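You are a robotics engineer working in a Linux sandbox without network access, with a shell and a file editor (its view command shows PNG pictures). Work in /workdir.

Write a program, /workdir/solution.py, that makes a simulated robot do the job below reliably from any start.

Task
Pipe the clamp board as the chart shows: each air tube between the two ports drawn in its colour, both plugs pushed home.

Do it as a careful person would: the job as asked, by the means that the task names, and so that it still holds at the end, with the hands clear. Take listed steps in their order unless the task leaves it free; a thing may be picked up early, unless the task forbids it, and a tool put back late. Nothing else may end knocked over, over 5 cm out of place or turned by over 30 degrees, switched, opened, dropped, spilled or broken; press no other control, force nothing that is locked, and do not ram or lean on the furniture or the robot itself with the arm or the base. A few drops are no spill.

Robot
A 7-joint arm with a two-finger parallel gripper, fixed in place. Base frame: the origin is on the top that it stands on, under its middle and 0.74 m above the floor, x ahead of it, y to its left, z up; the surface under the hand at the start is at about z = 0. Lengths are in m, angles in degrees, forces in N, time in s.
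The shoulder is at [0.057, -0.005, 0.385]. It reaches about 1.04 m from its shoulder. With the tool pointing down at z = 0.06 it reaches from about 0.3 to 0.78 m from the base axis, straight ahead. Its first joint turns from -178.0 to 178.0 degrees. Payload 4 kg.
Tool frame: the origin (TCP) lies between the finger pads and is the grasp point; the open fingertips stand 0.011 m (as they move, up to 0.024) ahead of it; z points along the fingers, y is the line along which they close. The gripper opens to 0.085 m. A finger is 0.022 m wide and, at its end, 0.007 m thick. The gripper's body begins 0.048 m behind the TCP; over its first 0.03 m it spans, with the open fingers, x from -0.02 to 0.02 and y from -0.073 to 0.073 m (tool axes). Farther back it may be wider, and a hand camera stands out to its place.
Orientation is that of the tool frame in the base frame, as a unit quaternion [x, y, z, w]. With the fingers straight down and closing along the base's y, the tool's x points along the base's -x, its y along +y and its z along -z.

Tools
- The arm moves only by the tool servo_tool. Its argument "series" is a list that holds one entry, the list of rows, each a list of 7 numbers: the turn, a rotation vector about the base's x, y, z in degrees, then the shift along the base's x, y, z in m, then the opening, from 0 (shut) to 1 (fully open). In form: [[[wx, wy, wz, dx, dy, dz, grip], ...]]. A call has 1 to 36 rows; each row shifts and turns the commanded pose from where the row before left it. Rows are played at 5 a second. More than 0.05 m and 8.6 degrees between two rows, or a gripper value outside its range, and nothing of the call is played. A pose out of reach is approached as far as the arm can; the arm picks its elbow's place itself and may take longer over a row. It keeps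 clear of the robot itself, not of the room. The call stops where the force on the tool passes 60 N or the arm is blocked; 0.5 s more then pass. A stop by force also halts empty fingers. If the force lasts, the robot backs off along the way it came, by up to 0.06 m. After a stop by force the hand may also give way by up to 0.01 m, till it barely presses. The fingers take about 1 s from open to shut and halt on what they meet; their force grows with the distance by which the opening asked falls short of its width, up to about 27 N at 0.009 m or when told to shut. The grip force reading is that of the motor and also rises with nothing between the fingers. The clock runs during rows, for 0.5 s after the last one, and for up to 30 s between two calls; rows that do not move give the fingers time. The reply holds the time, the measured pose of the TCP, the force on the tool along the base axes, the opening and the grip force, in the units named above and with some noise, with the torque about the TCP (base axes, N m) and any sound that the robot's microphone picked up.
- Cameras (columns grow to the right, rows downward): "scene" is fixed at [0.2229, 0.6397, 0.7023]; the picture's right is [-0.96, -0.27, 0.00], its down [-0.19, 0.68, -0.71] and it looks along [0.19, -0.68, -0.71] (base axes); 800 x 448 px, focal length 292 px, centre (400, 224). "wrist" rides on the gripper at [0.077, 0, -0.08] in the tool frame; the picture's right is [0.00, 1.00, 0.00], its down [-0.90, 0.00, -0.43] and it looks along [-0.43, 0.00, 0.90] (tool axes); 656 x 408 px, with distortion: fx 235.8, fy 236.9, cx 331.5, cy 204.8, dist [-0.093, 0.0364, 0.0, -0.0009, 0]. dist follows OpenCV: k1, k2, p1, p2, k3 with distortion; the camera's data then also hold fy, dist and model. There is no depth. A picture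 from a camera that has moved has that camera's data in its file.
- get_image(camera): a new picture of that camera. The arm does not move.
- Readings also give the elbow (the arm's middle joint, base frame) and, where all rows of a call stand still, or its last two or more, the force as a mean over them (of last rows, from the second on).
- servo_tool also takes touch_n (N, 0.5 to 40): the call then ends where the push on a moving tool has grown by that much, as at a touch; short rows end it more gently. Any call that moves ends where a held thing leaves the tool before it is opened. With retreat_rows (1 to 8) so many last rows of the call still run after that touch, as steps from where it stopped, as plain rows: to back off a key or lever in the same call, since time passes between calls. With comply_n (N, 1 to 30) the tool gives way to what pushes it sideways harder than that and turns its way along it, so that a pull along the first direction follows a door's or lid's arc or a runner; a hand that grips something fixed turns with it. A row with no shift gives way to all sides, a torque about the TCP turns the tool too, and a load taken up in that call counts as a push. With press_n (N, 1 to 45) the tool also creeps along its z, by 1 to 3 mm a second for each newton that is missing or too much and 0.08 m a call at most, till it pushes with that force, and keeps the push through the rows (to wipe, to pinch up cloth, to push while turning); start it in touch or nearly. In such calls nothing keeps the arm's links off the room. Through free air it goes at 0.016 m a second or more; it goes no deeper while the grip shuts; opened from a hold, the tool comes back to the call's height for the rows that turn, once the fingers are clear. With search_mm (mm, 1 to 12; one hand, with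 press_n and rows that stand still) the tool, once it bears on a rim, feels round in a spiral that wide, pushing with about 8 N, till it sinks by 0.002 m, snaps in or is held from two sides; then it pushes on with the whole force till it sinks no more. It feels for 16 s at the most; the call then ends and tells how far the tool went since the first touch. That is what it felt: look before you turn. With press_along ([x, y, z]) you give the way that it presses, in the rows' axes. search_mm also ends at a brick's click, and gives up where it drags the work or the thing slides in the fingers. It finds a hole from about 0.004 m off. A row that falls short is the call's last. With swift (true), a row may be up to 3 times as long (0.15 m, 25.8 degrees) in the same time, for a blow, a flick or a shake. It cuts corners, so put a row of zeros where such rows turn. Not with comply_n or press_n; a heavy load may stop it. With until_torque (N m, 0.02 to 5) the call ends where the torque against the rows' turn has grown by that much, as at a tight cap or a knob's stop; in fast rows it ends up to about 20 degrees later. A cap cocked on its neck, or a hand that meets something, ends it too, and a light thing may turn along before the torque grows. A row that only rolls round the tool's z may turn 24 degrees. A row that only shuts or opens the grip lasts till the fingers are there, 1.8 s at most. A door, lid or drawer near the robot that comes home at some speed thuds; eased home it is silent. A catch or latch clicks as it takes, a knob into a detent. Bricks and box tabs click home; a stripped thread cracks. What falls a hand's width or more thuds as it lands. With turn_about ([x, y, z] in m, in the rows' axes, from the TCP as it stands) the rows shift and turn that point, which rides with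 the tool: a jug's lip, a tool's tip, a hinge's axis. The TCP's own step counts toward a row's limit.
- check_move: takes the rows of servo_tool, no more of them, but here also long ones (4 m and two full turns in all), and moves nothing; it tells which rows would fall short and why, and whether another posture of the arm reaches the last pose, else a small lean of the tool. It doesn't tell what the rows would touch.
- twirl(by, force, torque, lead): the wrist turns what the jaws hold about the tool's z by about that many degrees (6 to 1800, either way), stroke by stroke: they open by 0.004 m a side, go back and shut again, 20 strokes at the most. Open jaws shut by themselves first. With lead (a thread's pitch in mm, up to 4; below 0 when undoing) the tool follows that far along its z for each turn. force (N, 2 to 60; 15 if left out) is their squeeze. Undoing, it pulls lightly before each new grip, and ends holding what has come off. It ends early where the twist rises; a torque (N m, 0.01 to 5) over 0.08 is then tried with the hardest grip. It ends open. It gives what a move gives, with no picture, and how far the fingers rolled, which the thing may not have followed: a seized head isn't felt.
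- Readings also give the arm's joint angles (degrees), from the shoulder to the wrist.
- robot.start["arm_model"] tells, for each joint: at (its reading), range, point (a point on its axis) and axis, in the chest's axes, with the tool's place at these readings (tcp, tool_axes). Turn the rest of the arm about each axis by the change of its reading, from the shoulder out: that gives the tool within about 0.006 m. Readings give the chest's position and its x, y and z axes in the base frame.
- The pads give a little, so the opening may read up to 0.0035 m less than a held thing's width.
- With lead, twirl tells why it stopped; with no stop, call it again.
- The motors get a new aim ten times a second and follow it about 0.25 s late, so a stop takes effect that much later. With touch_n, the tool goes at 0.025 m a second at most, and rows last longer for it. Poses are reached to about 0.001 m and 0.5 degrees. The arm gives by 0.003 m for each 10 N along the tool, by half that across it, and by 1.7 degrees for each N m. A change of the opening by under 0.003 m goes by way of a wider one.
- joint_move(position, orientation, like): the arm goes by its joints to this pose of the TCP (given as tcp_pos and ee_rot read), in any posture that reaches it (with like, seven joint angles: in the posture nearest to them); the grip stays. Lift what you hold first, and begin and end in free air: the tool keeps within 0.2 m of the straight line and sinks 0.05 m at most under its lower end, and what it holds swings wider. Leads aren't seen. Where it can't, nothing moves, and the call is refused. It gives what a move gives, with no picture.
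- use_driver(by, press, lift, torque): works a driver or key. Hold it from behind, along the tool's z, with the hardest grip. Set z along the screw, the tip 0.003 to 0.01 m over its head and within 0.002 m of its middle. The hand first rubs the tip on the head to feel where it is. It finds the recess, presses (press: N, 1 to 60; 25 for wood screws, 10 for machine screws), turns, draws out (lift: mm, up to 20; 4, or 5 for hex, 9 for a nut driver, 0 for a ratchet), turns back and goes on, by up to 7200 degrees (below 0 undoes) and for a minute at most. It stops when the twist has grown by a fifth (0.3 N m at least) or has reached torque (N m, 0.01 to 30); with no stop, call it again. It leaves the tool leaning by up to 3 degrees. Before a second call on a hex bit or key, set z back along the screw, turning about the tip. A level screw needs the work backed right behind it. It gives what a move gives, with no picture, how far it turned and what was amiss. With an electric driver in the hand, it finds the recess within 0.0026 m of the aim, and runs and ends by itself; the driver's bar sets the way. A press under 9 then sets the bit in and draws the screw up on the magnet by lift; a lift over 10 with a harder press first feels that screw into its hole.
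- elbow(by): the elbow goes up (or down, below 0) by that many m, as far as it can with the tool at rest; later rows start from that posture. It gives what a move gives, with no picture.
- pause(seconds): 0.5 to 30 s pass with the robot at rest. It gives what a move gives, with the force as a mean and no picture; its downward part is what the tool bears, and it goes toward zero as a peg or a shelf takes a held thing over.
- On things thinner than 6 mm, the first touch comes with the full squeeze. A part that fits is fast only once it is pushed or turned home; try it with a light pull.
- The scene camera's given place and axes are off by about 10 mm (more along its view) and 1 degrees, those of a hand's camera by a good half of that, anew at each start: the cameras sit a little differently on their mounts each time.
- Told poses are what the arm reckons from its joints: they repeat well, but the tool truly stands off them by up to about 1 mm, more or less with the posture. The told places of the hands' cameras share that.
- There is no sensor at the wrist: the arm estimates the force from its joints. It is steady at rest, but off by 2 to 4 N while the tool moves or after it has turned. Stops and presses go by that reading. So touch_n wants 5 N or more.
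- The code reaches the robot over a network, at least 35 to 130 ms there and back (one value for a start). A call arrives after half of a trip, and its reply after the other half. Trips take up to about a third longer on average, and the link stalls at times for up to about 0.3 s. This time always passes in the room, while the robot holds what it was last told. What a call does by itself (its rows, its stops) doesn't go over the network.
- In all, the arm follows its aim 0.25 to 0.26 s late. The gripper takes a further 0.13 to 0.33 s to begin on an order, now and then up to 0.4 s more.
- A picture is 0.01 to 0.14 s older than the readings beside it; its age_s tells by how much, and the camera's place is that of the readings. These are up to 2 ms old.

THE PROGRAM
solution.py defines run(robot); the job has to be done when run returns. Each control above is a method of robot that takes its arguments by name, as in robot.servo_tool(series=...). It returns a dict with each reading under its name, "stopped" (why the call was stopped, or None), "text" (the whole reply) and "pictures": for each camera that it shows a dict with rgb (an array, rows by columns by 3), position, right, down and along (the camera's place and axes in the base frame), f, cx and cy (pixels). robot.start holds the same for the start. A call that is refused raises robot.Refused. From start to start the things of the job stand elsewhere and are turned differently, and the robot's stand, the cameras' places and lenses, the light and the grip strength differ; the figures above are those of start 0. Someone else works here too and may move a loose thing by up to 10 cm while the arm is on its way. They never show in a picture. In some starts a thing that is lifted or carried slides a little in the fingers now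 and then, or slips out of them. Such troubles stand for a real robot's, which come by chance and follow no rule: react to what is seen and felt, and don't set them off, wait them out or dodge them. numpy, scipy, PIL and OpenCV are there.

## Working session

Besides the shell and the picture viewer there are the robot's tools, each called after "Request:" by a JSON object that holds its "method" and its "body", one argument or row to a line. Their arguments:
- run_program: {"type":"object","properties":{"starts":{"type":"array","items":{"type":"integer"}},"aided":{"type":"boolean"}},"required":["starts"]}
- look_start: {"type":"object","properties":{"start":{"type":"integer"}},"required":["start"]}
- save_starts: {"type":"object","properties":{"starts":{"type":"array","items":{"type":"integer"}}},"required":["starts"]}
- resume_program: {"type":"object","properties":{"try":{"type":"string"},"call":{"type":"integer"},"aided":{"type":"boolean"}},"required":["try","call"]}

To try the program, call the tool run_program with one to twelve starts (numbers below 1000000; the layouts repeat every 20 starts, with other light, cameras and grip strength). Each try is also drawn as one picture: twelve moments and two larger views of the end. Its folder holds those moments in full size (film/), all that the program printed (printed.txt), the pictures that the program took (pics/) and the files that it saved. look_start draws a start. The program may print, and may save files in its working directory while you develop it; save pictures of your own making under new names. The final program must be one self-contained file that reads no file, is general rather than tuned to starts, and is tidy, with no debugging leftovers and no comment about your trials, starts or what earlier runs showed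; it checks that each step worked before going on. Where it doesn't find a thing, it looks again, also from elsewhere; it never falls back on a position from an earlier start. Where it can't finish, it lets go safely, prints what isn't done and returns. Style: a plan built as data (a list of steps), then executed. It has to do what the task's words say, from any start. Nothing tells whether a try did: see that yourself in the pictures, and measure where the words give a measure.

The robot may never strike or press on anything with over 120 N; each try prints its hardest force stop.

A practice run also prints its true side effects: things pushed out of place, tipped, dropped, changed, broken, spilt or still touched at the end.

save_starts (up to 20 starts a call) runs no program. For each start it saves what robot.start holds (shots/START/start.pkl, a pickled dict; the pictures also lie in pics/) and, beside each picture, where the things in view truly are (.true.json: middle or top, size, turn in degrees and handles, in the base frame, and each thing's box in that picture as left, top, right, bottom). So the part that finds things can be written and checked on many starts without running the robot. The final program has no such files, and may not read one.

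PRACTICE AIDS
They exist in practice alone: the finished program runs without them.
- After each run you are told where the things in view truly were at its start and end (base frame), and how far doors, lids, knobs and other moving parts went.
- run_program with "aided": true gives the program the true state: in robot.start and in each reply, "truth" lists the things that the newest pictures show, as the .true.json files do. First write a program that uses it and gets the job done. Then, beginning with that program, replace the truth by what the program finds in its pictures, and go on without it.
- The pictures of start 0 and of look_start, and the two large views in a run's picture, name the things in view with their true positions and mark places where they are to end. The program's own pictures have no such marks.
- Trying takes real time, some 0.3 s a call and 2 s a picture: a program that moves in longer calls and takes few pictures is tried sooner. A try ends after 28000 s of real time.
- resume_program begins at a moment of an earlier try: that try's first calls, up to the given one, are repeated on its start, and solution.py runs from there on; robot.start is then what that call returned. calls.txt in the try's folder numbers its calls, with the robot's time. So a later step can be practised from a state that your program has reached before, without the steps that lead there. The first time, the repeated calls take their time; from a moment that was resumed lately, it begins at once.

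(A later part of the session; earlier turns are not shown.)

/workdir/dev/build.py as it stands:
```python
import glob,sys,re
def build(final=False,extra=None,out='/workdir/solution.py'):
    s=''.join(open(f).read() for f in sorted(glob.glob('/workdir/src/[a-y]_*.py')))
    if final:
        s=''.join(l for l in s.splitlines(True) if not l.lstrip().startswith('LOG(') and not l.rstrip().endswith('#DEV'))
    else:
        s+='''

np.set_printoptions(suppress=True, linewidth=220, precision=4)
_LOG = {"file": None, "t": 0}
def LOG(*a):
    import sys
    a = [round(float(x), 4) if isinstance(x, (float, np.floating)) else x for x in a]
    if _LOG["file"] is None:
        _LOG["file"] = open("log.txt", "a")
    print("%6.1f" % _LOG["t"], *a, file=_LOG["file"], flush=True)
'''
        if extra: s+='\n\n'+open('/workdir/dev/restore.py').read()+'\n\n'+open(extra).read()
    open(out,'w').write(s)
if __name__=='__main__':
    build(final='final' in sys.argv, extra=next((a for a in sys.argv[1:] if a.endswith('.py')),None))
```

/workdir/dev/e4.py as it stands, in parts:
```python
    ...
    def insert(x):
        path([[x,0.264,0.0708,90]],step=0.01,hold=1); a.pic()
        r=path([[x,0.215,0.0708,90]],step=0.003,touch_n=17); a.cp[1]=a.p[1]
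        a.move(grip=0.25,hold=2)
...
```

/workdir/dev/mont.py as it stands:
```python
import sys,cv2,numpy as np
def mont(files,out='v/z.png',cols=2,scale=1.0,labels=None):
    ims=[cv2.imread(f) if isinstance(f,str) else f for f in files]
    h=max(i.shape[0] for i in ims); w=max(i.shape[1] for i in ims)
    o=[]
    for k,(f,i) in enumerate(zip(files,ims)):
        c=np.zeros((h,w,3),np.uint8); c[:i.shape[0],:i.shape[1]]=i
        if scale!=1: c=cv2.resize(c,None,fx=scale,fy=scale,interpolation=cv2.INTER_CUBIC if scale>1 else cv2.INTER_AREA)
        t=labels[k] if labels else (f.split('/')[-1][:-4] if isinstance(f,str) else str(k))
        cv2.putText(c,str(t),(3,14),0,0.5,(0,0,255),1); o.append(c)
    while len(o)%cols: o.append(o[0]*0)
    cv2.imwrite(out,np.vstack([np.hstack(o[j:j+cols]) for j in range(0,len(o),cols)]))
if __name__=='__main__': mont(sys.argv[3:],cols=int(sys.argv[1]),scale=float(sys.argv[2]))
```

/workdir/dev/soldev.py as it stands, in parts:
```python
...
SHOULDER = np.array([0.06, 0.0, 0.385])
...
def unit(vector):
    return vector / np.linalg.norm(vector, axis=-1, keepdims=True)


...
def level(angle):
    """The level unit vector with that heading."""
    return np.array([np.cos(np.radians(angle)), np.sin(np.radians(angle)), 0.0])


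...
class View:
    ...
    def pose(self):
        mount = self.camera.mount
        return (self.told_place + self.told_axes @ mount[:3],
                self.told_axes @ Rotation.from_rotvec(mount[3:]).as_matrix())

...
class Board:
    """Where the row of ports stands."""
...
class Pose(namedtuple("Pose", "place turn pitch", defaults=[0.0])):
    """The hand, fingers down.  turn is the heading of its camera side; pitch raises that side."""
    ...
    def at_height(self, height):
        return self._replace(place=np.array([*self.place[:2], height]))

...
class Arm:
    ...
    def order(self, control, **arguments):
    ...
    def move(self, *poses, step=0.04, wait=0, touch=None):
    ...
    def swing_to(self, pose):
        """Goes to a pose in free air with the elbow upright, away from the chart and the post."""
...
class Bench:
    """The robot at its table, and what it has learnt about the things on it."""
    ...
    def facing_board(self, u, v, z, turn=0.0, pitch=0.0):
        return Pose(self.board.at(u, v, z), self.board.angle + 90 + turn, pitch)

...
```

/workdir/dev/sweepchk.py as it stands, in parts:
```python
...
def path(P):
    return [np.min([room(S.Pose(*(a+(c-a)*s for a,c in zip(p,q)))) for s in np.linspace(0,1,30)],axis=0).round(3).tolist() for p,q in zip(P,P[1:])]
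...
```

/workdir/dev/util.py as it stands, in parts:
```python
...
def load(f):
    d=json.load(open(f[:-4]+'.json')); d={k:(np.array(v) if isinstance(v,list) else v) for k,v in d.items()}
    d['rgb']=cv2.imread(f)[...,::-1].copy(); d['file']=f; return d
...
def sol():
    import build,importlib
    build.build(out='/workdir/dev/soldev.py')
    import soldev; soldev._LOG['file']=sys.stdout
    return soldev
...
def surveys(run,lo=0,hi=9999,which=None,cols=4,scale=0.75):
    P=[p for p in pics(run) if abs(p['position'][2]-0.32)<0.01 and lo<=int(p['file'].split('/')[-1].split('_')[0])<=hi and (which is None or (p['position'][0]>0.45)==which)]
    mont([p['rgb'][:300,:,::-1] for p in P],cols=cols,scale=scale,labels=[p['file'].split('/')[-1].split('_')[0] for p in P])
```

```bash
cd /workdir; python3 - <<'E'
import json,pickle
for t in json.load(open('/workdir/shots/17/pics/000_scene.true.json'))['things']:
    if 'tube' not in t['name'] and 'plug' not in t['name']: print(t)
s=pickle.load(open('/workdir/shots/17/start.pkl','rb')); print(s['arm_model'])
E
awk '$1>286 && $1<325' runs/030_start75/log.txt | cut -c1-240; ls runs/030_start75/film runs/030_start37/film
```

```text
{'at': [15.36, 40.28, 49.33, 81.83, -31.08, 71.98, -143.16], 'range': [[-175.0, 175.0], [-126.0, 126.0], [-175.0, 175.0], [2.0, 145.0], [-175.0, 175.0], [-117.0, 117.0], [-175.0, 175.0]], 'point': [[0.06, 0.0, -0.1283], [0.0614, -0.0052, 0.0], [0.1943, 0.0247, 0.1605], [0.3279, 0.0657, 0.3179], [0.4892, -0.0479, 0.2504], [0.57, -0.1081, 0.2177], [0.5703, -0.108, 0.0503]], 'axis': [[0.0, 0.0, 1.0], [-0.2649, 0.9643, 0.0], [-0.6235, -0.1713, -0.7629], [0.3853, 0.7817, -0.4904], [-0.762, 0.5693, 0.3086], [0.5986, 0.801, 0.0006], [-0.001, 0.0, 1.0]], 'slides': [False, False, False, False, False, False, False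], 'tcp': [0.5704, -0.108, -0.0918], 'tool_axes': [[-1.0, -0.0011, -0.001], [-0.0011, 1.0, 0.0], [0.001, 0.0, -1.0]]}
 287.4       at [0.9214 0.2506 0.0843] 25.4 35.1 F [-0.8, 3.3, -1.9] gap 0.0048   {'touch_n': 20} elbow [0.447, 0.1611, 0.3461] J [24, 94, 100, 22, -116, 58, 28]
 289.1       at [0.9334 0.2561 0.0892] 25.0 35.1 F [-0.4, 0.3, 0.8] gap 0.0048   {'touch_n': 22} elbow [0.4671, 0.1058, 0.36] J [16, 93, 104, 2, -112, 54, 13]
 316.2       at [0.394  0.3593 0.071 ] 180.2 -0.0 F [0.7, -2.4, 0.6] gap 0.0048   {'touch_n': 12} elbow [0.294, 0.23, 0.6491] J [45, 51, -2, 98, 4, 32, 130]
 317.1       at [0.3941 0.3593 0.0709] 180.2 0.1 F [-0.1, 0.1, -0.2] gap 0.0048   {'touch_n': 15} elbow [0.294, 0.23, 0.6491] J [45, 51, -2, 97, 4, 32, 130]
 319.1       at [0.3943 0.3596 0.0404] 180.2 0.0 F [0.1, 1.2, 1.7] gap 0.0048   {'touch_n': 10} elbow [0.305, 0.241, 0.6271] J [45, 55, -2, 97, 4, 28, 130]
 320.7       at [0.3943 0.3597 0.0404] 180.2 -0.0 F [0.3, 1.6, 1.8] gap 0.0221    elbow [0.305, 0.241, 0.6271] J [45, 55, -2, 97, 4, 28, 130]
 322.3       at [0.3941 0.3592 0.1201] 180.2 -0.0 F [-1.1, 0.3, -0.7] gap 0.0221    elbow [0.2759, 0.209, 0.679] J [45, 46, -3, 97, 3, 37, 130]
runs/030_start37/film:
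00_0s.png
01_52s.png
02_90s.png
03_145s.png
04_217s.png
05_355s.png
06_489s.png
07_714s.png
08_837s.png
09_1033s.png
10_1209s.png
11_1466s.png

runs/030_start75/film:
00_0s.png
01_38s.png
02_77s.png
03_124s.png
04_189s.png
05_262s.png
06_394s.png
07_552s.png
08_757s.png
09_886s.png
10_1034s.png
11_1201s.png
```

View /workdir/runs/030_start75/film.png

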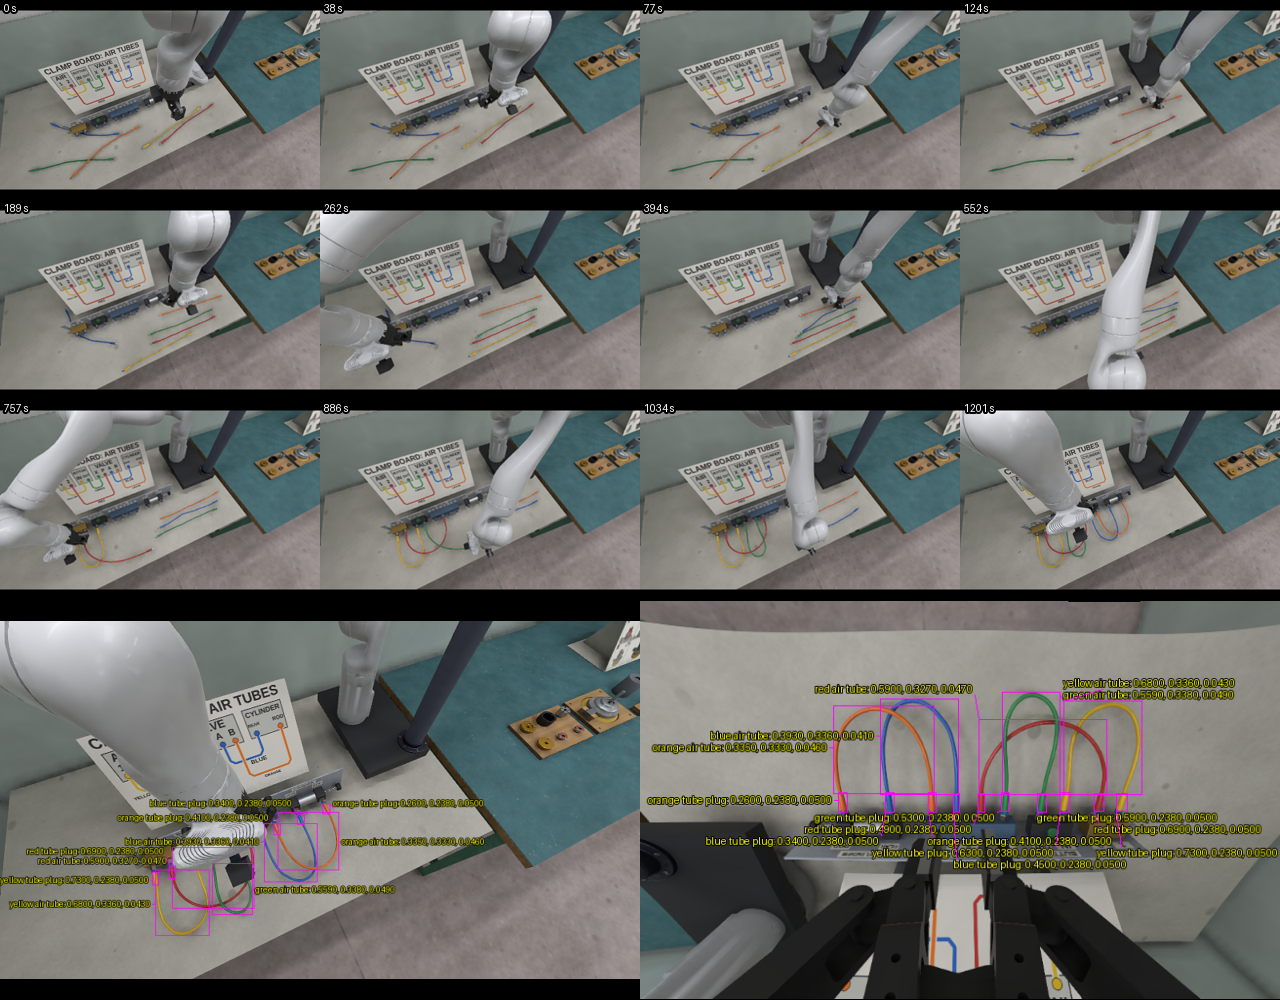

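```bash
cd /workdir; cat > dev/elb.py <<'E'
import sys,re,glob; sys.path.insert(0,'/workdir/dev')
from util import *
S=sol()
rows=[]
def segd(a,b,P):
    t=np.clip((P-a)@(b-a)/((b-a)@(b-a)),0,1); return np.linalg.norm(a+t[:,None]*(b-a)-P,axis=1).min()
sl=S.unit(np.array([0,-.13,.2]))
CH=np.array([np.array([x,.15,.116])+s*sl for x in np.arange(.27,.70,.01) for s in np.arange(0,.265,.01)])
POST=np.array([[-.057,.183,z] for z in np.arange(0,1,.01)])
for r in sorted(sum([glob.glob(f'/workdir/runs/{n}_*') for n in sys.argv[1:]],[])):
    for l in open(r+'/log.txt'):
        m=re.search(r'^\s*(\S+)\s+at \[(.*?)\] (\S+) (\S+) F .* elbow \[(.*?)\] J \[(.*?)\]',l)
        if m:
            p=S.Pose(np.array(m[2].split(),float),float(m[3]),float(m[4])); e=np.array(eval(m[5])); J=eval(m[6]); w=p.stretch+S.SHOULDER
            rows.append((r.split('/')[-1],float(m[1]),np.linalg.norm(p.stretch),min(segd(S.SHOULDER,e,CH),segd(e,w,CH)),min(segd(S.SHOULDER,e,POST),segd(e,w,POST)),p,e,J))
def show(t,key,n=6):
    print(t); seen={}
    for x in sorted(rows,key=key):
        if x[0] in seen: continue
        seen[x[0]]=1; print('  ',x[0],x[1],'st %.3f chart %.3f post %.3f'%x[2:5],x[5].place,x[5].turn,x[5].pitch,x[6],x[7])
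        if len(seen)>=n: break
show('chart',lambda x:x[3],8); show('post',lambda x:x[4],4); show('long',lambda x:-x[2],8); show('short',lambda x:x[2],6)
E
python3 dev/elb.py 020 026 030
```

```text
chart
   030_start75 289.1 st 0.736 chart 0.059 post 0.217 [0.9334 0.2561 0.0892] 25.0 35.1 [0.4671 0.1058 0.36  ] (16, 93, 104, 2, -112, 54, 13)
   030_start37 506.3 st 0.238 chart 0.071 post 0.217 [0.1816 0.369  0.0651] 90.6 34.6 [0.4692 0.0968 0.3999] (14, 89, -64, 145, -33, -67, 96)
   026_start55 297.8 st 0.731 chart 0.073 post 0.217 [0.929  0.2531 0.0855] 25.1 35.2 [0.4672 0.1057 0.3981] (15, 88, 14, 13, -25, 45, 18)
   020_start57 369.3 st 0.596 chart 0.082 post 0.217 [0.6249 0.3382 0.0271] 90.0 35.2 [ 0.4671 -0.0151  0.4891] (-1, 76, -35, 72, -1, 30, 84)
   026_start50 327.1 st 0.721 chart 0.091 post 0.217 [0.7303 0.2664 0.0693] 90.0 0.0 [0.4612 0.1151 0.4369] (17, 83, -32, 21, 33, 79, 62)
   020_start54 379.2 st 0.718 chart 0.091 post 0.217 [0.7299 0.2559 0.0694] 90.0 -0.2 [0.4631 0.1049 0.4439] (16, 82, -32, 24, 33, 78, 62)
   026_start49 278.5 st 0.718 chart 0.091 post 0.217 [0.7299 0.2563 0.0679] 90.2 -0.2 [0.463 0.104 0.445] (15, 82, -33, 25, 33, 77, 62)
   020_start29 239.6 st 0.715 chart 0.092 post 0.217 [0.731  0.2481 0.0706] 90.3 0.3 [0.4643 0.0981 0.4499] (14, 82, -32, 26, 32, 76, 62)
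post
   020_start44 53.6 st 0.454 chart 0.216 post 0.047 [0.0797 0.4517 0.1208] 0.2 0.1 [-0.0461  0.29    0.6701] (111, 47, 37, 106, -41, 41, -50)
   030_start97 76.9 st 0.417 chart 0.216 post 0.047 [0.0789 0.4139 0.1205] 0.5 0.3 [-0.041   0.2761  0.686 ] (111, 44, 35, 114, -42, 36, -48)
   030_start37 842.7 st 0.394 chart 0.216 post 0.049 [0.0453 0.3931 0.1088] 15.3 0.5 [-0.0351  0.2672  0.696 ] (111, 42, 27, 118, -38, 28, -40)
   030_start64 54.7 st 0.458 chart 0.216 post 0.049 [0.0799 0.4553 0.1205] 0.0 -0.2 [-0.0441  0.293   0.6679] (111, 47, 36, 106, -41, 42, -51)
long
   026_start53 259.0 st 0.737 chart 0.135 post 0.216 [0.6306 0.291  0.1164] 89.8 -34.3 [0.3889 0.2631 0.387 ] (39, 90, 8, 3, 20, 108, 55)
   026_start51 203.1 st 0.737 chart 0.121 post 0.217 [0.6718 0.279  0.1001] 90.1 -25.2 [0.411  0.2332 0.3879] (34, 89, 31, 2, -10, 102, 59)
   030_start75 289.1 st 0.736 chart 0.059 post 0.217 [0.9334 0.2561 0.0892] 25.0 35.1 [0.4671 0.1058 0.36  ] (16, 93, 104, 2, -112, 54, 13)
   020_start29 243.0 st 0.735 chart 0.118 post 0.217 [0.7314 0.2481 0.239 ] 89.8 -0.2 [0.4461 0.1249 0.4969] (19, 75, -30, 7, 30, 99, 67)
   020_start38 11.0 st 0.733 chart 0.145 post 0.214 [0.6141 0.301  0.0903] 90.0 -35.0 [0.3722 0.2818 0.3921] (43, 89, 27, 11, 1, 103, 53)
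   026_start50 341.7 st 0.733 chart 0.119 post 0.217 [0.7301 0.2478 0.2394] 90.2 0.1 [0.4459 0.1209 0.5019] (18, 74, -30, 9, 30, 98, 67)
   026_start49 288.2 st 0.733 chart 0.119 post 0.217 [0.7296 0.2484 0.2397] 90.2 0.2 [0.4458 0.1199 0.5029] (18, 74, -31, 9, 30, 98, 67)
   020_start54 386.4 st 0.732 chart 0.120 post 0.217 [0.7296 0.2461 0.2402] 89.8 -0.1 [0.4449 0.117  0.5071] (18, 74, -31, 11, 30, 97, 66)
short
   030_start37 511.2 st 0.235 chart 0.094 post 0.217 [0.1847 0.3747 0.1202] 90.5 34.9 [0.4651 0.084  0.4611] (13, 80, -74, 145, -46, -63, 98)
   030_start97 246.6 st 0.261 chart 0.216 post 0.161 [0.1173 0.254  0.0971] 143.2 0.1 [0.126  0.2439 0.7208] (76, 37, -1, 142, 23, 2, 44)
   020_start57 247.8 st 0.263 chart 0.216 post 0.161 [0.1121 0.2565 0.0996] 142.9 -0.0 [0.1268 0.2422 0.723 ] (76, 37, -3, 141, 48, 3, 17)
   026_start77 231.7 st 0.265 chart 0.216 post 0.158 [0.1107 0.2596 0.1006] 143.2 0.3 [0.121 0.241 0.724] (77, 36, -2, 141, 26, 2, 39)
   020_start44 43.5 st 0.290 chart 0.207 post 0.198 [0.1669 0.2671 0.0363] -11.7 0.2 [0.2371 0.273  0.652 ] (58, 51, -13, 136, -59, -12, -20)
   030_start64 40.5 st 0.291 chart 0.207 post 0.199 [0.1707 0.2668 0.0369] -11.3 -0.0 [0.2392 0.27   0.6532] (58, 51, -13, 136, -59, -12, -19)
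```

```bash
cd /workdir; cat >> dev/elb.py <<'E'
show('J1',lambda x:-x[7][0],25)
E
python3 dev/elb.py 016 020 026 030 | sed -n '/^J1/,$p'; ls runs | head -30
```

```text
J1
   030_start37 1.0 st 0.555 chart 0.212 post 0.217 [0.4556 0.0638 0.4602] 180.1 -0.2 [ 0.24  -0.163  0.729] (135, -36, 86, 85, 36, 97, 135)
   020_start44 53.6 st 0.454 chart 0.216 post 0.047 [0.0797 0.4517 0.1208] 0.2 0.1 [-0.0461  0.29    0.6701] (111, 47, 37, 106, -41, 41, -50)
   030_start64 54.7 st 0.458 chart 0.216 post 0.049 [0.0799 0.4553 0.1205] 0.0 -0.2 [-0.0441  0.293   0.6679] (111, 47, 36, 106, -41, 42, -51)
   030_start97 76.9 st 0.417 chart 0.216 post 0.047 [0.0789 0.4139 0.1205] 0.5 0.3 [-0.041   0.2761  0.686 ] (111, 44, 35, 114, -42, 36, -48)
   020_start21 103.1 st 0.417 chart 0.216 post 0.050 [0.0875 0.4137 0.1202] -1.5 0.2 [-0.0372  0.2779  0.6852] (110, 44, 36, 114, -43, 36, -48)
   026_start40 90.0 st 0.456 chart 0.216 post 0.051 [0.0806 0.4534 0.1197] -0.2 0.2 [-0.0409  0.2918  0.6709] (110, 47, 35, 106, -40, 40, -52)
   026_start77 91.5 st 0.421 chart 0.216 post 0.050 [0.0795 0.4178 0.1205] -0.1 -0.1 [-0.0371  0.2781  0.686 ] (110, 44, 34, 113, -41, 37, -49)
   020_start57 83.6 st 0.419 chart 0.216 post 0.055 [0.0801 0.4163 0.121 ] 0.0 -0.3 [-0.0298  0.277   0.689 ] (109, 43, 33, 113, -40, 36, -50)
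   020_start28 191.8 st 0.382 chart 0.216 post 0.060 [0.0796 0.3784 0.1202] 0.2 0.2 [-0.0183  0.262   0.7051] (108, 40, 30, 120, -40, 30, -48)
   020_start56 242.1 st 0.343 chart 0.216 post 0.059 [0.0796 0.3399 0.1199] -0.5 0.1 [-0.016   0.2501  0.7151] (108, 38, 30, 128, -45, 25, -42)
   030_start74 196.3 st 0.346 chart 0.216 post 0.062 [0.0809 0.3427 0.1198] -0.0 0.2 [-0.0121  0.2501  0.7151] (108, 38, 29, 127, -43, 25, -44)
   030_start75 178.9 st 0.383 chart 0.216 post 0.060 [0.0787 0.3802 0.1199] 0.1 0.0 [-0.018   0.2618  0.7048] (108, 40, 30, 120, -40, 29, -48)
   020_start32 123.7 st 0.345 chart 0.216 post 0.062 [0.0802 0.3417 0.1199] 0.1 0.5 [-0.012   0.2489  0.716 ] (107, 38, 28, 127, -42, 25, -45)
   026_start51 69.9 st 0.459 chart 0.216 post 0.063 [0.1082 0.4544 0.1211] 0.3 -0.2 [-0.0238  0.2991  0.6681] (107, 47, 36, 105, -40, 42, -48)
   020_start54 183.2 st 0.345 chart 0.216 post 0.066 [0.0805 0.3412 0.1196] -0.2 -0.1 [-0.0071  0.2501  0.7171] (106, 38, 28, 127, -43, 25, -44)
   030_start68 199.2 st 0.383 chart 0.216 post 0.068 [0.0822 0.3799 0.1195] -0.2 0.2 [-0.007   0.2627  0.707 ] (106, 40, 27, 120, -36, 29, -52)
   020_start25 133.5 st 0.344 chart 0.216 post 0.071 [0.0793 0.3408 0.1203] 0.0 0.0 [0.     0.2481 0.7201] (105, 37, 25, 127, -40, 24, -46)
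   020_start27 139.1 st 0.380 chart 0.216 post 0.069 [0.0795 0.3772 0.1193] -0.3 0.0 [-0.0051  0.2611  0.709 ] (105, 39, 26, 120, -36, 28, -52)
   026_start43 760.7 st 0.451 chart 0.216 post 0.070 [0.1516 0.4396 0.1152] -8.4 0.2 [-0.016  0.31   0.659] (105, 49, 41, 107, -47, 42, -45)
   026_start47 159.9 st 0.381 chart 0.216 post 0.070 [0.079  0.3781 0.1196] -0.1 0.0 [-0.004  0.261  0.709] (105, 39, 25, 120, -36, 28, -53)
   026_start50 117.4 st 0.384 chart 0.216 post 0.070 [0.0865 0.3808 0.1199] -0.1 0.3 [-0.0049  0.263   0.7071] (105, 40, 27, 120, -36, 29, -52)
   026_start55 221.3 st 0.382 chart 0.216 post 0.070 [0.0794 0.3785 0.1202] -0.2 -0.2 [-0.0039  0.261   0.7089] (105, 39, 26, 120, -36, 28, -52)
   030_start78 144.2 st 0.383 chart 0.216 post 0.072 [0.0819 0.38   0.1201] -0.1 0.0 [-0.0018  0.2622  0.709 ] (105, 39, 26, 120, -35, 28, -53)
   026_start46 144.4 st 0.382 chart 0.216 post 0.078 [0.0934 0.3779 0.1198] 0.0 -0.2 [0.0059 0.263  0.7079] (103, 39, 26, 120, -36, 28, -50)
   030_start72 80.1 st 0.489 chart 0.216 post 0.079 [0.1279 0.4551 0.2404] -0.1 -0.1 [0.0151 0.2279 0.7361] (103, 33, 32, 99, -21, 54, -62)
002_start17
003_start0
004_start0
005_start0
006_start8
007_start1
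007_start11
007_start12
007_start14
007_start15
007_start17
007_start2
007_start4
007_start5
007_start9
008_start1
008_start5
008_start9
009_start1
009_start14
009_start15
009_start17
009_start5
009_start9
010_start5
011_start15
012_start15
013_start17
014_start15
015_start5
```

View /workdir/start0/pics/000_scene.png

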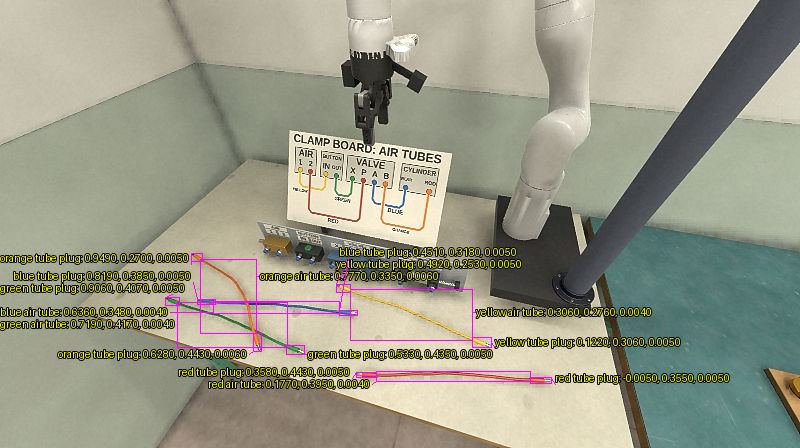

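```bash
cd /workdir; python3 - <<'E'
import sys; sys.path.insert(0,'dev')
from util import *
for s in (0,4,17,1,8):
    p=load(f'shots/{s}/pics/000_scene.png')
    A=np.array([p['right'],p['down'],p['along']]).T; o=p['position']
    def proj(P):
        q=(np.array(P)-o)@A; return np.array([p['cx'],p['cy']])+p['f']*q[:2]/q[2]
    im=p['rgb'][...,::-1].copy()
    for z in np.arange(.1,.8,.05):
        for a in range(0,360,20):
            uv=proj([-.057+.025*np.cos(np.radians(a)),.183+.025*np.sin(np.radians(a)),z]); cv2.circle(im,tuple(np.rint(uv).astype(int).tolist()),1,(0,255,255),-1)
    for z in np.arange(.1,.4,.05):
        for a in range(0,360,20):
            uv=proj([.06+.046*np.cos(np.radians(a)),.046*np.sin(np.radians(a)),z]); cv2.circle(im,tuple(np.rint(uv).astype(int).tolist()),1,(0,0,255),-1)
    sl=np.array([0,-.13,.2])/np.hypot(.13,.2)
    for x in np.arange(.27,.70,.01):
        for t in (0,.26):
            uv=proj(np.array([x,.15,.116])+t*sl); cv2.circle(im,tuple(np.rint(uv).astype(int).tolist()),1,(255,0,0),-1)
    print(s,o); cv2.imwrite(f'v/post{s}.png',im)
mont([cv2.imread(f'v/post{s}.png') for s in (0,4,17,1)],cols=2,scale=1)
E
```

```text
0 [0.2229 0.6397 0.7023]
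4 [0.2241 0.641  0.5415]
17 [0.0543 0.4873 0.5409]
1 [0.0531 0.6445 0.6992]
8 [0.2217 0.6384 0.5434]
```

View /workdir/v/z.png

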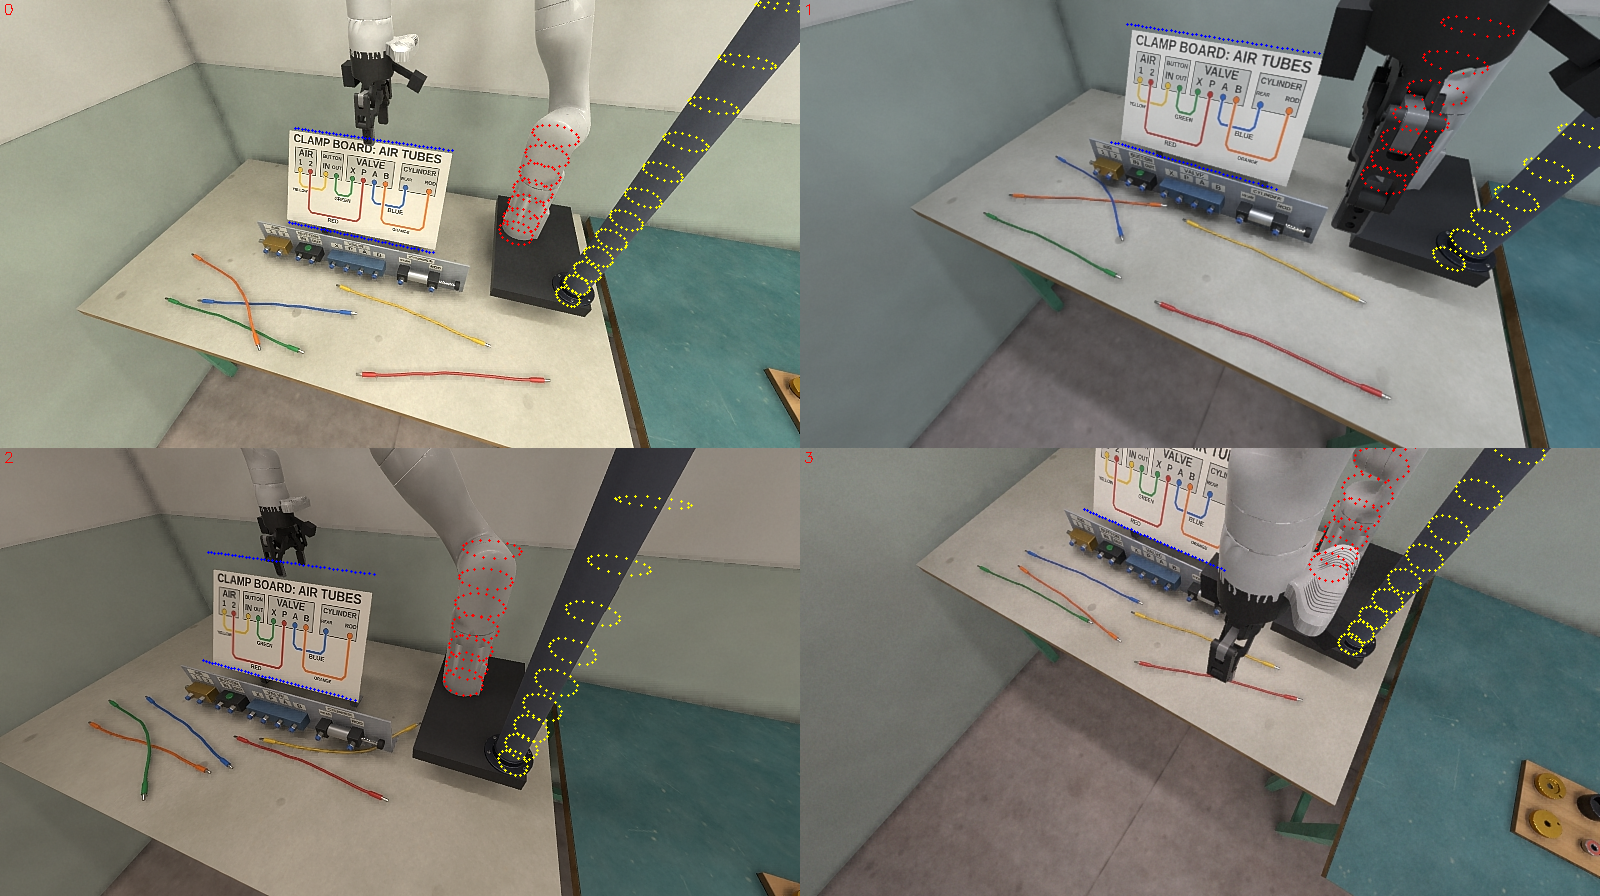

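```bash
cd /workdir; cp -r src src_old3; cat dev/restore.py; cat > dev/x20.py <<'E'
def run(robot):
    b = Bench(robot); arm = b.arm; b.board = Board([0.26, 0.23, 0], 0)
    def up(by=0.2):
        t = _LOG["t"]; j = [round(x) for x in arm.joints]
        r = arm.order(robot.elbow, by=by); print("elbow", j, "->", [round(x) for x in arm.joints], round(_LOG["t"] - t, 1), arm.pose.place, r["text"][:0], r["stopped"])
        return r
    def go(*a):
        arm.move(b.facing_board(*a), wait=1); print("go", a, [round(x) for x in arm.joints])
    arm.move(arm.pose.at_height(0.46))
    arm.swing_to(Pose(SHOULDER + 0.5 * level(40), 90).at_height(0.44))
    go(-0.01, 0.1, 0.24); print(up()["text"])
    go(-0.01, 0.1, 0.24); up()
    go(-0.01, 0.1, 0.24, -45); go(-0.01, 0.1, 0.24, -90); up()
    go(-0.18, 0.22, 0.19, -90); go(-0.18, 0.22, 0.05, -90); go(-0.18, 0.22, 0.12, -90); go(-0.18, 0.22, 0.05, -90); go(-0.18, 0.22, 0.12, -90); up()
    robot.get_image(camera="scene")
    go(-0.18, 0.22, 0.05, -90); go(-0.18, 0.22, 0.12, -90)
    go(0.36, 0.1, 0.24); up()
    go(0.36, 0.15, 0.12, -90); up()
    go(-0.18, 0.22, 0.19, -90); up()
    go(0.2, 0.1, 0.2); up(); go(0.47, 0.05, 0.12); up(); go(0.47, 0.036, 0.085); up()
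E
python3 dev/build.py dev/x20.py
```

```text
def restore(robot, run, seated=()):
    import re, glob, json
    L = open(f"/workdir/runs/{run}/log.txt").read()
    g = np.array(re.search(r"calibrate.*\[(.*)\]", L).group(1).split(), float)
    bench = Bench(robot)
    bench.camera.mount = g[:6]
    bench.board = Board(g[6:9], np.degrees(g[9])); bench.board.table_depth = 0.26; bench.board.table_start = -0.42
    f = sorted(glob.glob(f"/workdir/runs/{run}/pics/*_wrist.png"))[1]
    d = json.load(open(f[:-4] + ".json")); d["rgb"] = cv2.imread(f)[..., ::-1]
    steps = np.arange(-0.15, 0.15, 0.005)
    bench.camera.balance(View(d, bench.camera), grid(np.array([.44, .32, 0]), level(0), steps, level(90), steps))
    bench.chart = {'yellow': [9, 7], 'red': [8, 4], 'green': [6, 5], 'blue': [3, 1], 'orange': [2, 0]}
    bench.gaps = {n: 0.0 for n in seated}
    bench.arm.grip = 0.0 if bench.arm.gap < 0.012 else AJAR
    sorter = Sorter(bench)
    return bench, sorter, Fitter(bench, sorter)


def tru(bench, colour):
    T = bench.arm.robot.get_image(camera="scene")["truth"]
    T = T["things"] if isinstance(T, dict) else T
    return sorted(t["centre"] for t in T if t["name"] == colour + " tube plug")
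```

Request:
{"method": "run_program", "body": {
  "starts": [0],
  "aided": true
}}

```text
start 0: the program ran to its end; ended at 53 s after 31 calls; force stops 0; side effects: none; picture: runs/031_start0/film.png
truly, at the start (base frame, m): green air tube middle [0.719, 0.417, 0.004]; green tube plug middle [0.906, 0.407, 0.005], turned -38.0 degrees; green tube plug middle [0.533, 0.435, 0.005], turned 62.0 degrees; red air tube middle [0.177, 0.395, 0.004]; red tube plug middle [0.358, 0.443, 0.005], turned -72.0 degrees; red tube plug middle [-0.005, 0.355, 0.005], turned 97.0 degrees; orange air tube middle [0.777, 0.335, 0.006]; orange tube plug middle [0.949, 0.27, 0.005], turned 76.0 degrees; orange tube plug middle [0.628, 0.443, 0.006], turned 166.0 degrees; yellow air tube middle [0.306, 0.276, 0.004]; yellow tube plug middle [0.492, 0.253, 0.005], turned -92.0 degrees; yellow tube plug middle [0.122, 0.306, 0.005], turned 77.0 degrees; blue air tube middle [0.636, 0.348, 0.004]; blue tube plug middle [0.819, 0.385, 0.005], turned -66.0 degrees; blue tube plug middle [0.451, 0.318, 0.005], turned 87.0 degrees
truly, at the end (base frame, m): green air tube middle [0.719, 0.417, 0.004]; green tube plug middle [0.906, 0.407, 0.005], turned -38.0 degrees; green tube plug middle [0.533, 0.435, 0.005], turned 62.0 degrees; red air tube middle [0.177, 0.395, 0.004]; red tube plug middle [0.358, 0.443, 0.005], turned -72.0 degrees; red tube plug middle [-0.005, 0.355, 0.005], turned 97.0 degrees; orange air tube middle [0.777, 0.335, 0.006]; orange tube plug middle [0.949, 0.27, 0.005], turned 76.0 degrees; orange tube plug middle [0.628, 0.443, 0.006], turned 166.0 degrees; yellow air tube middle [0.306, 0.276, 0.004]; yellow tube plug middle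 [0.492, 0.253, 0.005], turned -92.0 degrees; yellow tube plug middle [0.122, 0.306, 0.005], turned 77.0 degrees; blue air tube middle [0.636, 0.348, 0.004]; blue tube plug middle [0.819, 0.385, 0.005], turned -66.0 degrees; blue tube plug middle [0.451, 0.318, 0.005], turned 87.0 degrees
go (-0.01, 0.1, 0.24) [66, 22, 9, 114, -5, 44, 36]
elbow [66, 22, 9, 114, -5, 44, 36] -> [66, 22, 9, 113, -5, 45, 36] 0.8 [0.25   0.3292 0.2397]  None
time: 10.3
tcp_pos: [0.25, 0.3292, 0.2397]
ee_rot: [0.705, 0.709, -0.001, -0.001]
wrist_force: [-0.6, 2.6, -1.7]
moment: [-0.11, -0.22, -0.13]
finger_gap: 0.0853
grip_force: 0.1
joint angles: [66.3, 22.4, 8.7, 113.4, -5.0, 44.6, 35.6]
elbow: [0.13, 0.1451, 0.7737]
out of reach, approached as far as the arm can: row 1
chest position: [0.0, -0.0001, 0.3847]
chest axes: [[1.0, 0.0, 0.0], [0.0, 1.0, 0.0], [0.0, 0.0, 1.0]]
go (-0.01, 0.1, 0.24) [67, 22, 9, 113, -5, 44, 35]
elbow [67, 22, 9, 113, -5, 44, 35] -> [67, 22, 9, 113, -5, 44, 35] 0.9 [0.2496 0.3305 0.2403]  None
go (-0.01, 0.1, 0.24, -45) [74, 23, 19, 114, -10, 45, -4]
go (-0.01, 0.1, 0.24, -90) [83, 24, 31, 114, -17, 46, -42]
elbow [83, 24, 31, 114, -17, 46, -42] -> [74, 23, 19, 114, -10, 45, -49] 1.3 [0.2498 0.3298 0.24  ]  None
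go (-0.18, 0.22, 0.19, -90) [98, 35, 15, 103, -12, 44, -76]
go (-0.18, 0.22, 0.05, -90) [93, 51, 9, 106, -18, 24, -72]
go (-0.18, 0.22, 0.12, -90) [95, 42, 12, 106, -15, 33, -73]
go (-0.18, 0.22, 0.05, -90) [93, 51, 9, 106, -18, 24, -72]
go (-0.18, 0.22, 0.12, -90) [96, 42, 12, 106, -15, 33, -74]
elbow [96, 42, 12, 106, -15, 33, -74] -> [96, 43, 12, 106, -15, 33, -74] 0.9 [0.0806 0.4501 0.1202]  None
go (-0.18, 0.22, 0.05, -90) [94, 51, 9, 106, -18, 24, -72]
go (-0.18, 0.22, 0.12, -90) [96, 43, 13, 106, -15, 33, -74]
go (0.36, 0.1, 0.24) [26, 56, -13, 48, 11, 77, 55]
elbow [26, 56, -13, 48, 11, 77, 55] -> [26, 56, -13, 48, 11, 77, 54] 0.9 [0.6199 0.3295 0.2395]  None
go (0.36, 0.15, 0.12, -90) [36, 67, 5, 45, -5, 68, -32]
elbow [36, 67, 5, 45, -5, 68, -32] -> [36, 67, 5, 45, -5, 68, -32] 0.9 [0.6201 0.3806 0.1201]  None
go (-0.18, 0.22, 0.19, -90) [94, 34, 9, 103, -8, 43, -80]
elbow [94, 34, 9, 103, -8, 43, -80] -> [94, 35, 9, 103, -8, 43, -80] 0.9 [0.0795 0.4509 0.1904]  None
go (0.2, 0.1, 0.2) [29, 42, -17, 88, 14, 52, 39]
elbow [29, 42, -17, 88, 14, 52, 39] -> [37, 41, -4, 88, 4, 51, 47] 1.3 [0.4599 0.3294 0.1995]  None
go (0.47, 0.05, 0.12) [22, 80, -4, 16, 4, 84, 66]
elbow [22, 80, -4, 16, 4, 84, 66] -> [22, 80, -4, 16, 4, 84, 66] 0.8 [0.7299 0.2804 0.1199]  None
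go (0.47, 0.036, 0.085) [21, 80, -5, 22, 5, 78, 68]
elbow [21, 80, -5, 22, 5, 78, 68] -> [21, 80, -5, 22, 5, 78, 68] 0.9 [0.7309 0.2661 0.0851]  None
```

```bash
cd /workdir; grep -v '      at' runs/030_start97/log.txt | cut -c1-200 | awk '$1<720' | grep -v -e 'inspect' -e 'depth' -e 'in hand' | tail -75; python3 -c "
import sys; sys.path.insert(0,'dev')
from util import *
surveys('030_start97',0,330,None,6,0.45)"
```

```text
  92.5    option yellow len 0.232 [ 0.0046 -0.019   0.1174  0.0059  0.2324  0.0165] cost -0.4438 (-1, 'rake') []
  92.5    option blue len 0.396 [0.2572 0.0999 0.4498 0.0445 0.6423 0.0054] cost -0.2212 (0, 'move_tube') []
  92.5 rake [(array([0.2006, 0.0093, 0.0263]), 90, -35), (array([0.2006, 0.0773, 0.0263]), 90, -10)]
 113.5    option green len 0.396 [0.3401 0.1364 0.5361 0.1037 0.7174 0.032 ] cost 0.7788 (4, 'rake') ['red']
 113.5    option orange len 0.396 [0.2955 0.1262 0.4955 0.1185 0.6916 0.1187] cost 9.8529 (0, 'move_tube') []
 113.5    option red len 0.396 [-0.2475  0.1863 -0.0475  0.1742  0.1412  0.1202] cost 0.6304 (0, 'move_tube') []
 113.5    option yellow len 0.24 [-0.011  -0.0201  0.0928  0.0405  0.2007  0.0931] cost 0.5562 (-1, 'rake') []
 113.5    option blue len 0.396 [0.2568 0.0999 0.4496 0.0444 0.6424 0.006 ] cost -0.2212 (0, 'move_tube') []
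 113.5 rake [(array([0.0928, 0.0213, 0.0263]), 90, -15), (array([0.0928, 0.0773, 0.0263]), 90, -10)]
 132.1    option green len 0.396 [0.3392 0.1356 0.5356 0.1035 0.7173 0.0317] cost 0.5562 (4, 'rake') ['red']
 132.1    option orange len 0.396 [0.2955 0.1263 0.4954 0.1184 0.6916 0.1187] cost 9.8529 (0, 'move_tube') []
 132.1    option red len 0.396 [-0.2475  0.1866 -0.0475  0.1736  0.1454  0.1371] cost 10.6304 (0, 'move_tube') []
 132.1    option yellow len 0.244 [-0.0175 -0.0202  0.0681  0.069   0.1679  0.1347] cost 1.5562 (0, 'free_tube') []
 132.1    option blue len 0.396 [0.2565 0.0985 0.4496 0.0442 0.6421 0.0046] cost -0.2212 (0, 'move_tube') []
 141.5 move blue held 0.096 from 0.3492 0.0745 to -0.18 0.065 0.1106
 168.8    option green len 0.396 [0.3401 0.1362 0.536  0.1037 0.7174 0.0322] cost 0.5562 (4, 'rake') ['red']
 168.8    option orange len 0.396 [0.2956 0.1263 0.4955 0.1183 0.6916 0.1188] cost 9.6304 (8, 'move_tube') ['blue']
 168.8    option red len 0.396 [-0.2474  0.1863 -0.0475  0.1736  0.1456  0.1382] cost 0.6304 (0, 'move_tube') []
 168.8    option blue len 0.4 [-0.279   0.1123 -0.0801  0.105   0.1158  0.0689] cost 0.7788 (0, 'move_tube') []
 168.8    option yellow len 0.244 [-0.0171 -0.0205  0.0676  0.0697  0.1679  0.1347] cost 11.5562 (-1, 'rake') []
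 180.9 move red held 0.2 from -0.0477 0.1734 to -0.059 0.135 0.1848
 201.7    option green len 0.396 [0.3401 0.1367 0.5366 0.1038 0.7184 0.0321] cost 0.7046 (4, 'rake') []
 201.7    option orange len 0.396 [0.2955 0.1261 0.4955 0.1185 0.6916 0.1188] cost 9.7046 (8, 'move_tube') ['blue']
 201.7    option blue len 0.4 [-0.279   0.1115 -0.0802  0.105   0.1157  0.0704] cost 0.7788 (0, 'move_tube') []
 201.7    option yellow len 0.244 [-0.0172 -0.0204  0.0681  0.0697  0.1681  0.1358] cost 11.5562 (-1, 'rake') []
 211.1 move blue held 0.2 from -0.0803 0.1048 to -0.129 0.065 0.1106
 228.3    option green len 0.396 [0.3393 0.1352 0.5362 0.1037 0.7183 0.0319] cost 0.7046 (4, 'rake') []
 228.3    option orange len 0.4 [0.2955 0.1262 0.4942 0.1184 0.6931 0.1185] cost 9.8529 (0, 'move_tube') []
 228.3    option yellow len 0.244 [-0.0172 -0.0204  0.0671  0.0699  0.1627  0.1415] cost 1.5562 (0, 'free_tube') []
 236.2 free yellow [0.2174 0.1795 0.0049] 0.1593 False
 286.2    option green len 0.38 [0.354  0.1342 0.5427 0.1016 0.7184 0.0352] cost 0.7046 (4, 'rake') []
 286.2    option orange len 0.396 [0.2953 0.1277 0.4953 0.1184 0.6916 0.1188] cost 9.8529 (-1, 'rake') []
 286.2    option yellow len 0.396 [0.049  0.0496 0.2167 0.1345 0.4126 0.1487] cost 2.5562 (0, 'move_tube') []
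 295.9 move yellow held 0.2 from 0.2167 0.1342 to -0.024 0.17 0.2219
 320.5    option green len 0.396 [0.3394 0.138  0.536  0.1037 0.7189 0.0337] cost 0.7046 (4, 'rake') []
 320.5    option orange len 0.4 [0.2955 0.1262 0.4942 0.1185 0.693  0.1188] cost 9.8529 (0, 'move_tube') []
 320.5    option yellow len 0.396 [-0.2103  0.2316 -0.0203  0.2206  0.1651  0.1593] cost 3.5562 (0, 'move_tube') []
 329.7 move yellow held 0.2 from -0.0207 0.2207 to -0.024 0.17 0.2219
 351.3    option green len 0.396 [0.3402 0.1391 0.5361 0.1036 0.7185 0.0341] cost 0.7046 (4, 'rake') []
 351.3    option orange len 0.4 [0.2955 0.1261 0.4942 0.1185 0.693  0.1188] cost 9.8529 (0, 'move_tube') []
 351.3    option yellow len 0.396 [-0.2147  0.2347 -0.024   0.2202  0.162   0.1599] cost 4.5562 (0, 'move_tube') []
 360.8 move yellow held 0.2 from -0.0237 0.2206 to -0.024 0.17 0.2219
 382.2    option green len 0.396 [0.3402 0.1388 0.5363 0.1034 0.7189 0.0336] cost 0.7046 (4, 'rake') []
 382.2    option orange len 0.4 [0.2955 0.1262 0.4942 0.1181 0.693  0.1189] cost 9.8529 (0, 'move_tube') []
 382.2    option yellow len 0.396 [-0.2147  0.2408 -0.0238  0.2218  0.1611  0.1607] cost 5.5562 (0, 'move_tube') []
 382.2 rake [(array([0.3637, 0.1354, 0.0263]), 90, 35), (array([0.3637, 0.1086, 0.0268]), 90, 35)]
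 401.7    option green len 0.396 [0.3386 0.1372 0.5339 0.0989 0.7174 0.0321] cost 1.7046 (0, 'move_tube') []
 401.7    option orange len 0.396 [0.293  0.0925 0.4923 0.1149 0.6886 0.123 ] cost 9.8529 (0, 'move_tube') []
 401.7    option yellow len 0.396 [-0.2147  0.2407 -0.0238  0.2219  0.1611  0.1606] cost 5.5562 (0, 'move_tube') []
 411.6 move green held 0.008 from 0.3467 0.1357 to -0.18 0.1 0.1477
 438.4    option orange len 0.396 [0.2908 0.0956 0.4906 0.1132 0.687  0.125 ] cost -0.1471 (0, 'move_tube') []
 438.4    option yellow len 0.396 [-0.2161  0.2407 -0.0245  0.222   0.1611  0.1606] cost 5.5562 (0, 'move_tube') []
 438.4    option green len 0.396 [-0.1905  0.15    0.0083  0.1533  0.2025  0.1379] cost 2.7046 (0, 'move_tube') []
 447.8 move orange held 0.144 from 0.435 0.1086 to -0.18 0.03 0.0735
 467.8    option orange len 0.396 [-0.3286  0.0706 -0.1278  0.0733  0.069   0.075 ] cost 0.8529 (0, 'move_tube') []
 467.8    option yellow len 0.396 [-0.2147  0.2409 -0.0235  0.2218  0.1617  0.1605] cost 5.5562 (0, 'move_tube') []
 467.8    option green len 0.396 [-0.1905  0.1501  0.0084  0.1535  0.2026  0.1373] cost 2.7046 (0, 'move_tube') []
 477.4 move orange held 0.2 from -0.1283 0.0731 to -0.164 0.03 0.0735
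 498.2    option yellow len 0.396 [-0.2147  0.2408 -0.0239  0.2219  0.1608  0.1601] cost 5.5562 (0, 'move_tube') []
 498.2    option green len 0.396 [-0.1905  0.1501  0.0083  0.1531  0.2026  0.1383] cost 2.7046 (0, 'move_tube') []
 508.0 move green held 0.2 from 0.0085 0.1533 to -0.094 0.1 0.1477
 531.2    option yellow len 0.396 [-0.2147  0.2408 -0.024   0.2218  0.1608  0.161 ] cost 5.5562 (0, 'move_tube') []
 543.4 move yellow held 0.2 from -0.0241 0.2224 to -0.024 0.17 0.2219
 564.9    option yellow len 0.396 [-0.2148  0.2336 -0.0239  0.2214  0.1617  0.1605] cost 6.5562 (0, 'move_tube') []
 575.0 move yellow held 0.2 from -0.0241 0.2208 to -0.024 0.17 0.2219
 598.2    option yellow len 0.396 [-0.2147  0.2372 -0.0238  0.2216  0.1622  0.1624] cost 7.5562 (0, 'move_tube') []
 598.2 PLUG IN yellow 9
 602.3    option yellow len 0.396 [-0.2146  0.2375 -0.0238  0.2216  0.1622  0.1627] cost -0.4438 (0, 'move_tube') []
 614.4 move yellow held 0.2 from -0.023 0.2221 to 0.056 0.25 0.2219
 636.1    option yellow len 0.396 [-0.1351  0.2491  0.0565  0.2228  0.2447  0.1742] cost 0.5562 (0, 'move_tube') []
 645.5 move yellow held 0.2 from 0.0573 0.2239 to 0.056 0.25 0.2219
 666.6    option yellow len 0.392 [-0.1351  0.2492  0.0532  0.2234  0.2416  0.1715] cost 1.5562 (0, 'move_tube') []
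 675.8 move yellow held 0.194 from 0.0498 0.2261 to 0.05 0.25 0.2219
 697.1    option yellow len 0.396 [-0.137   0.2287  0.0542  0.2211  0.2428  0.1677] cost 2.5562 (0, 'move_tube') []
 707.0 move yellow held 0.2 from 0.0538 0.221 to 0.056 0.25 0.2219
```

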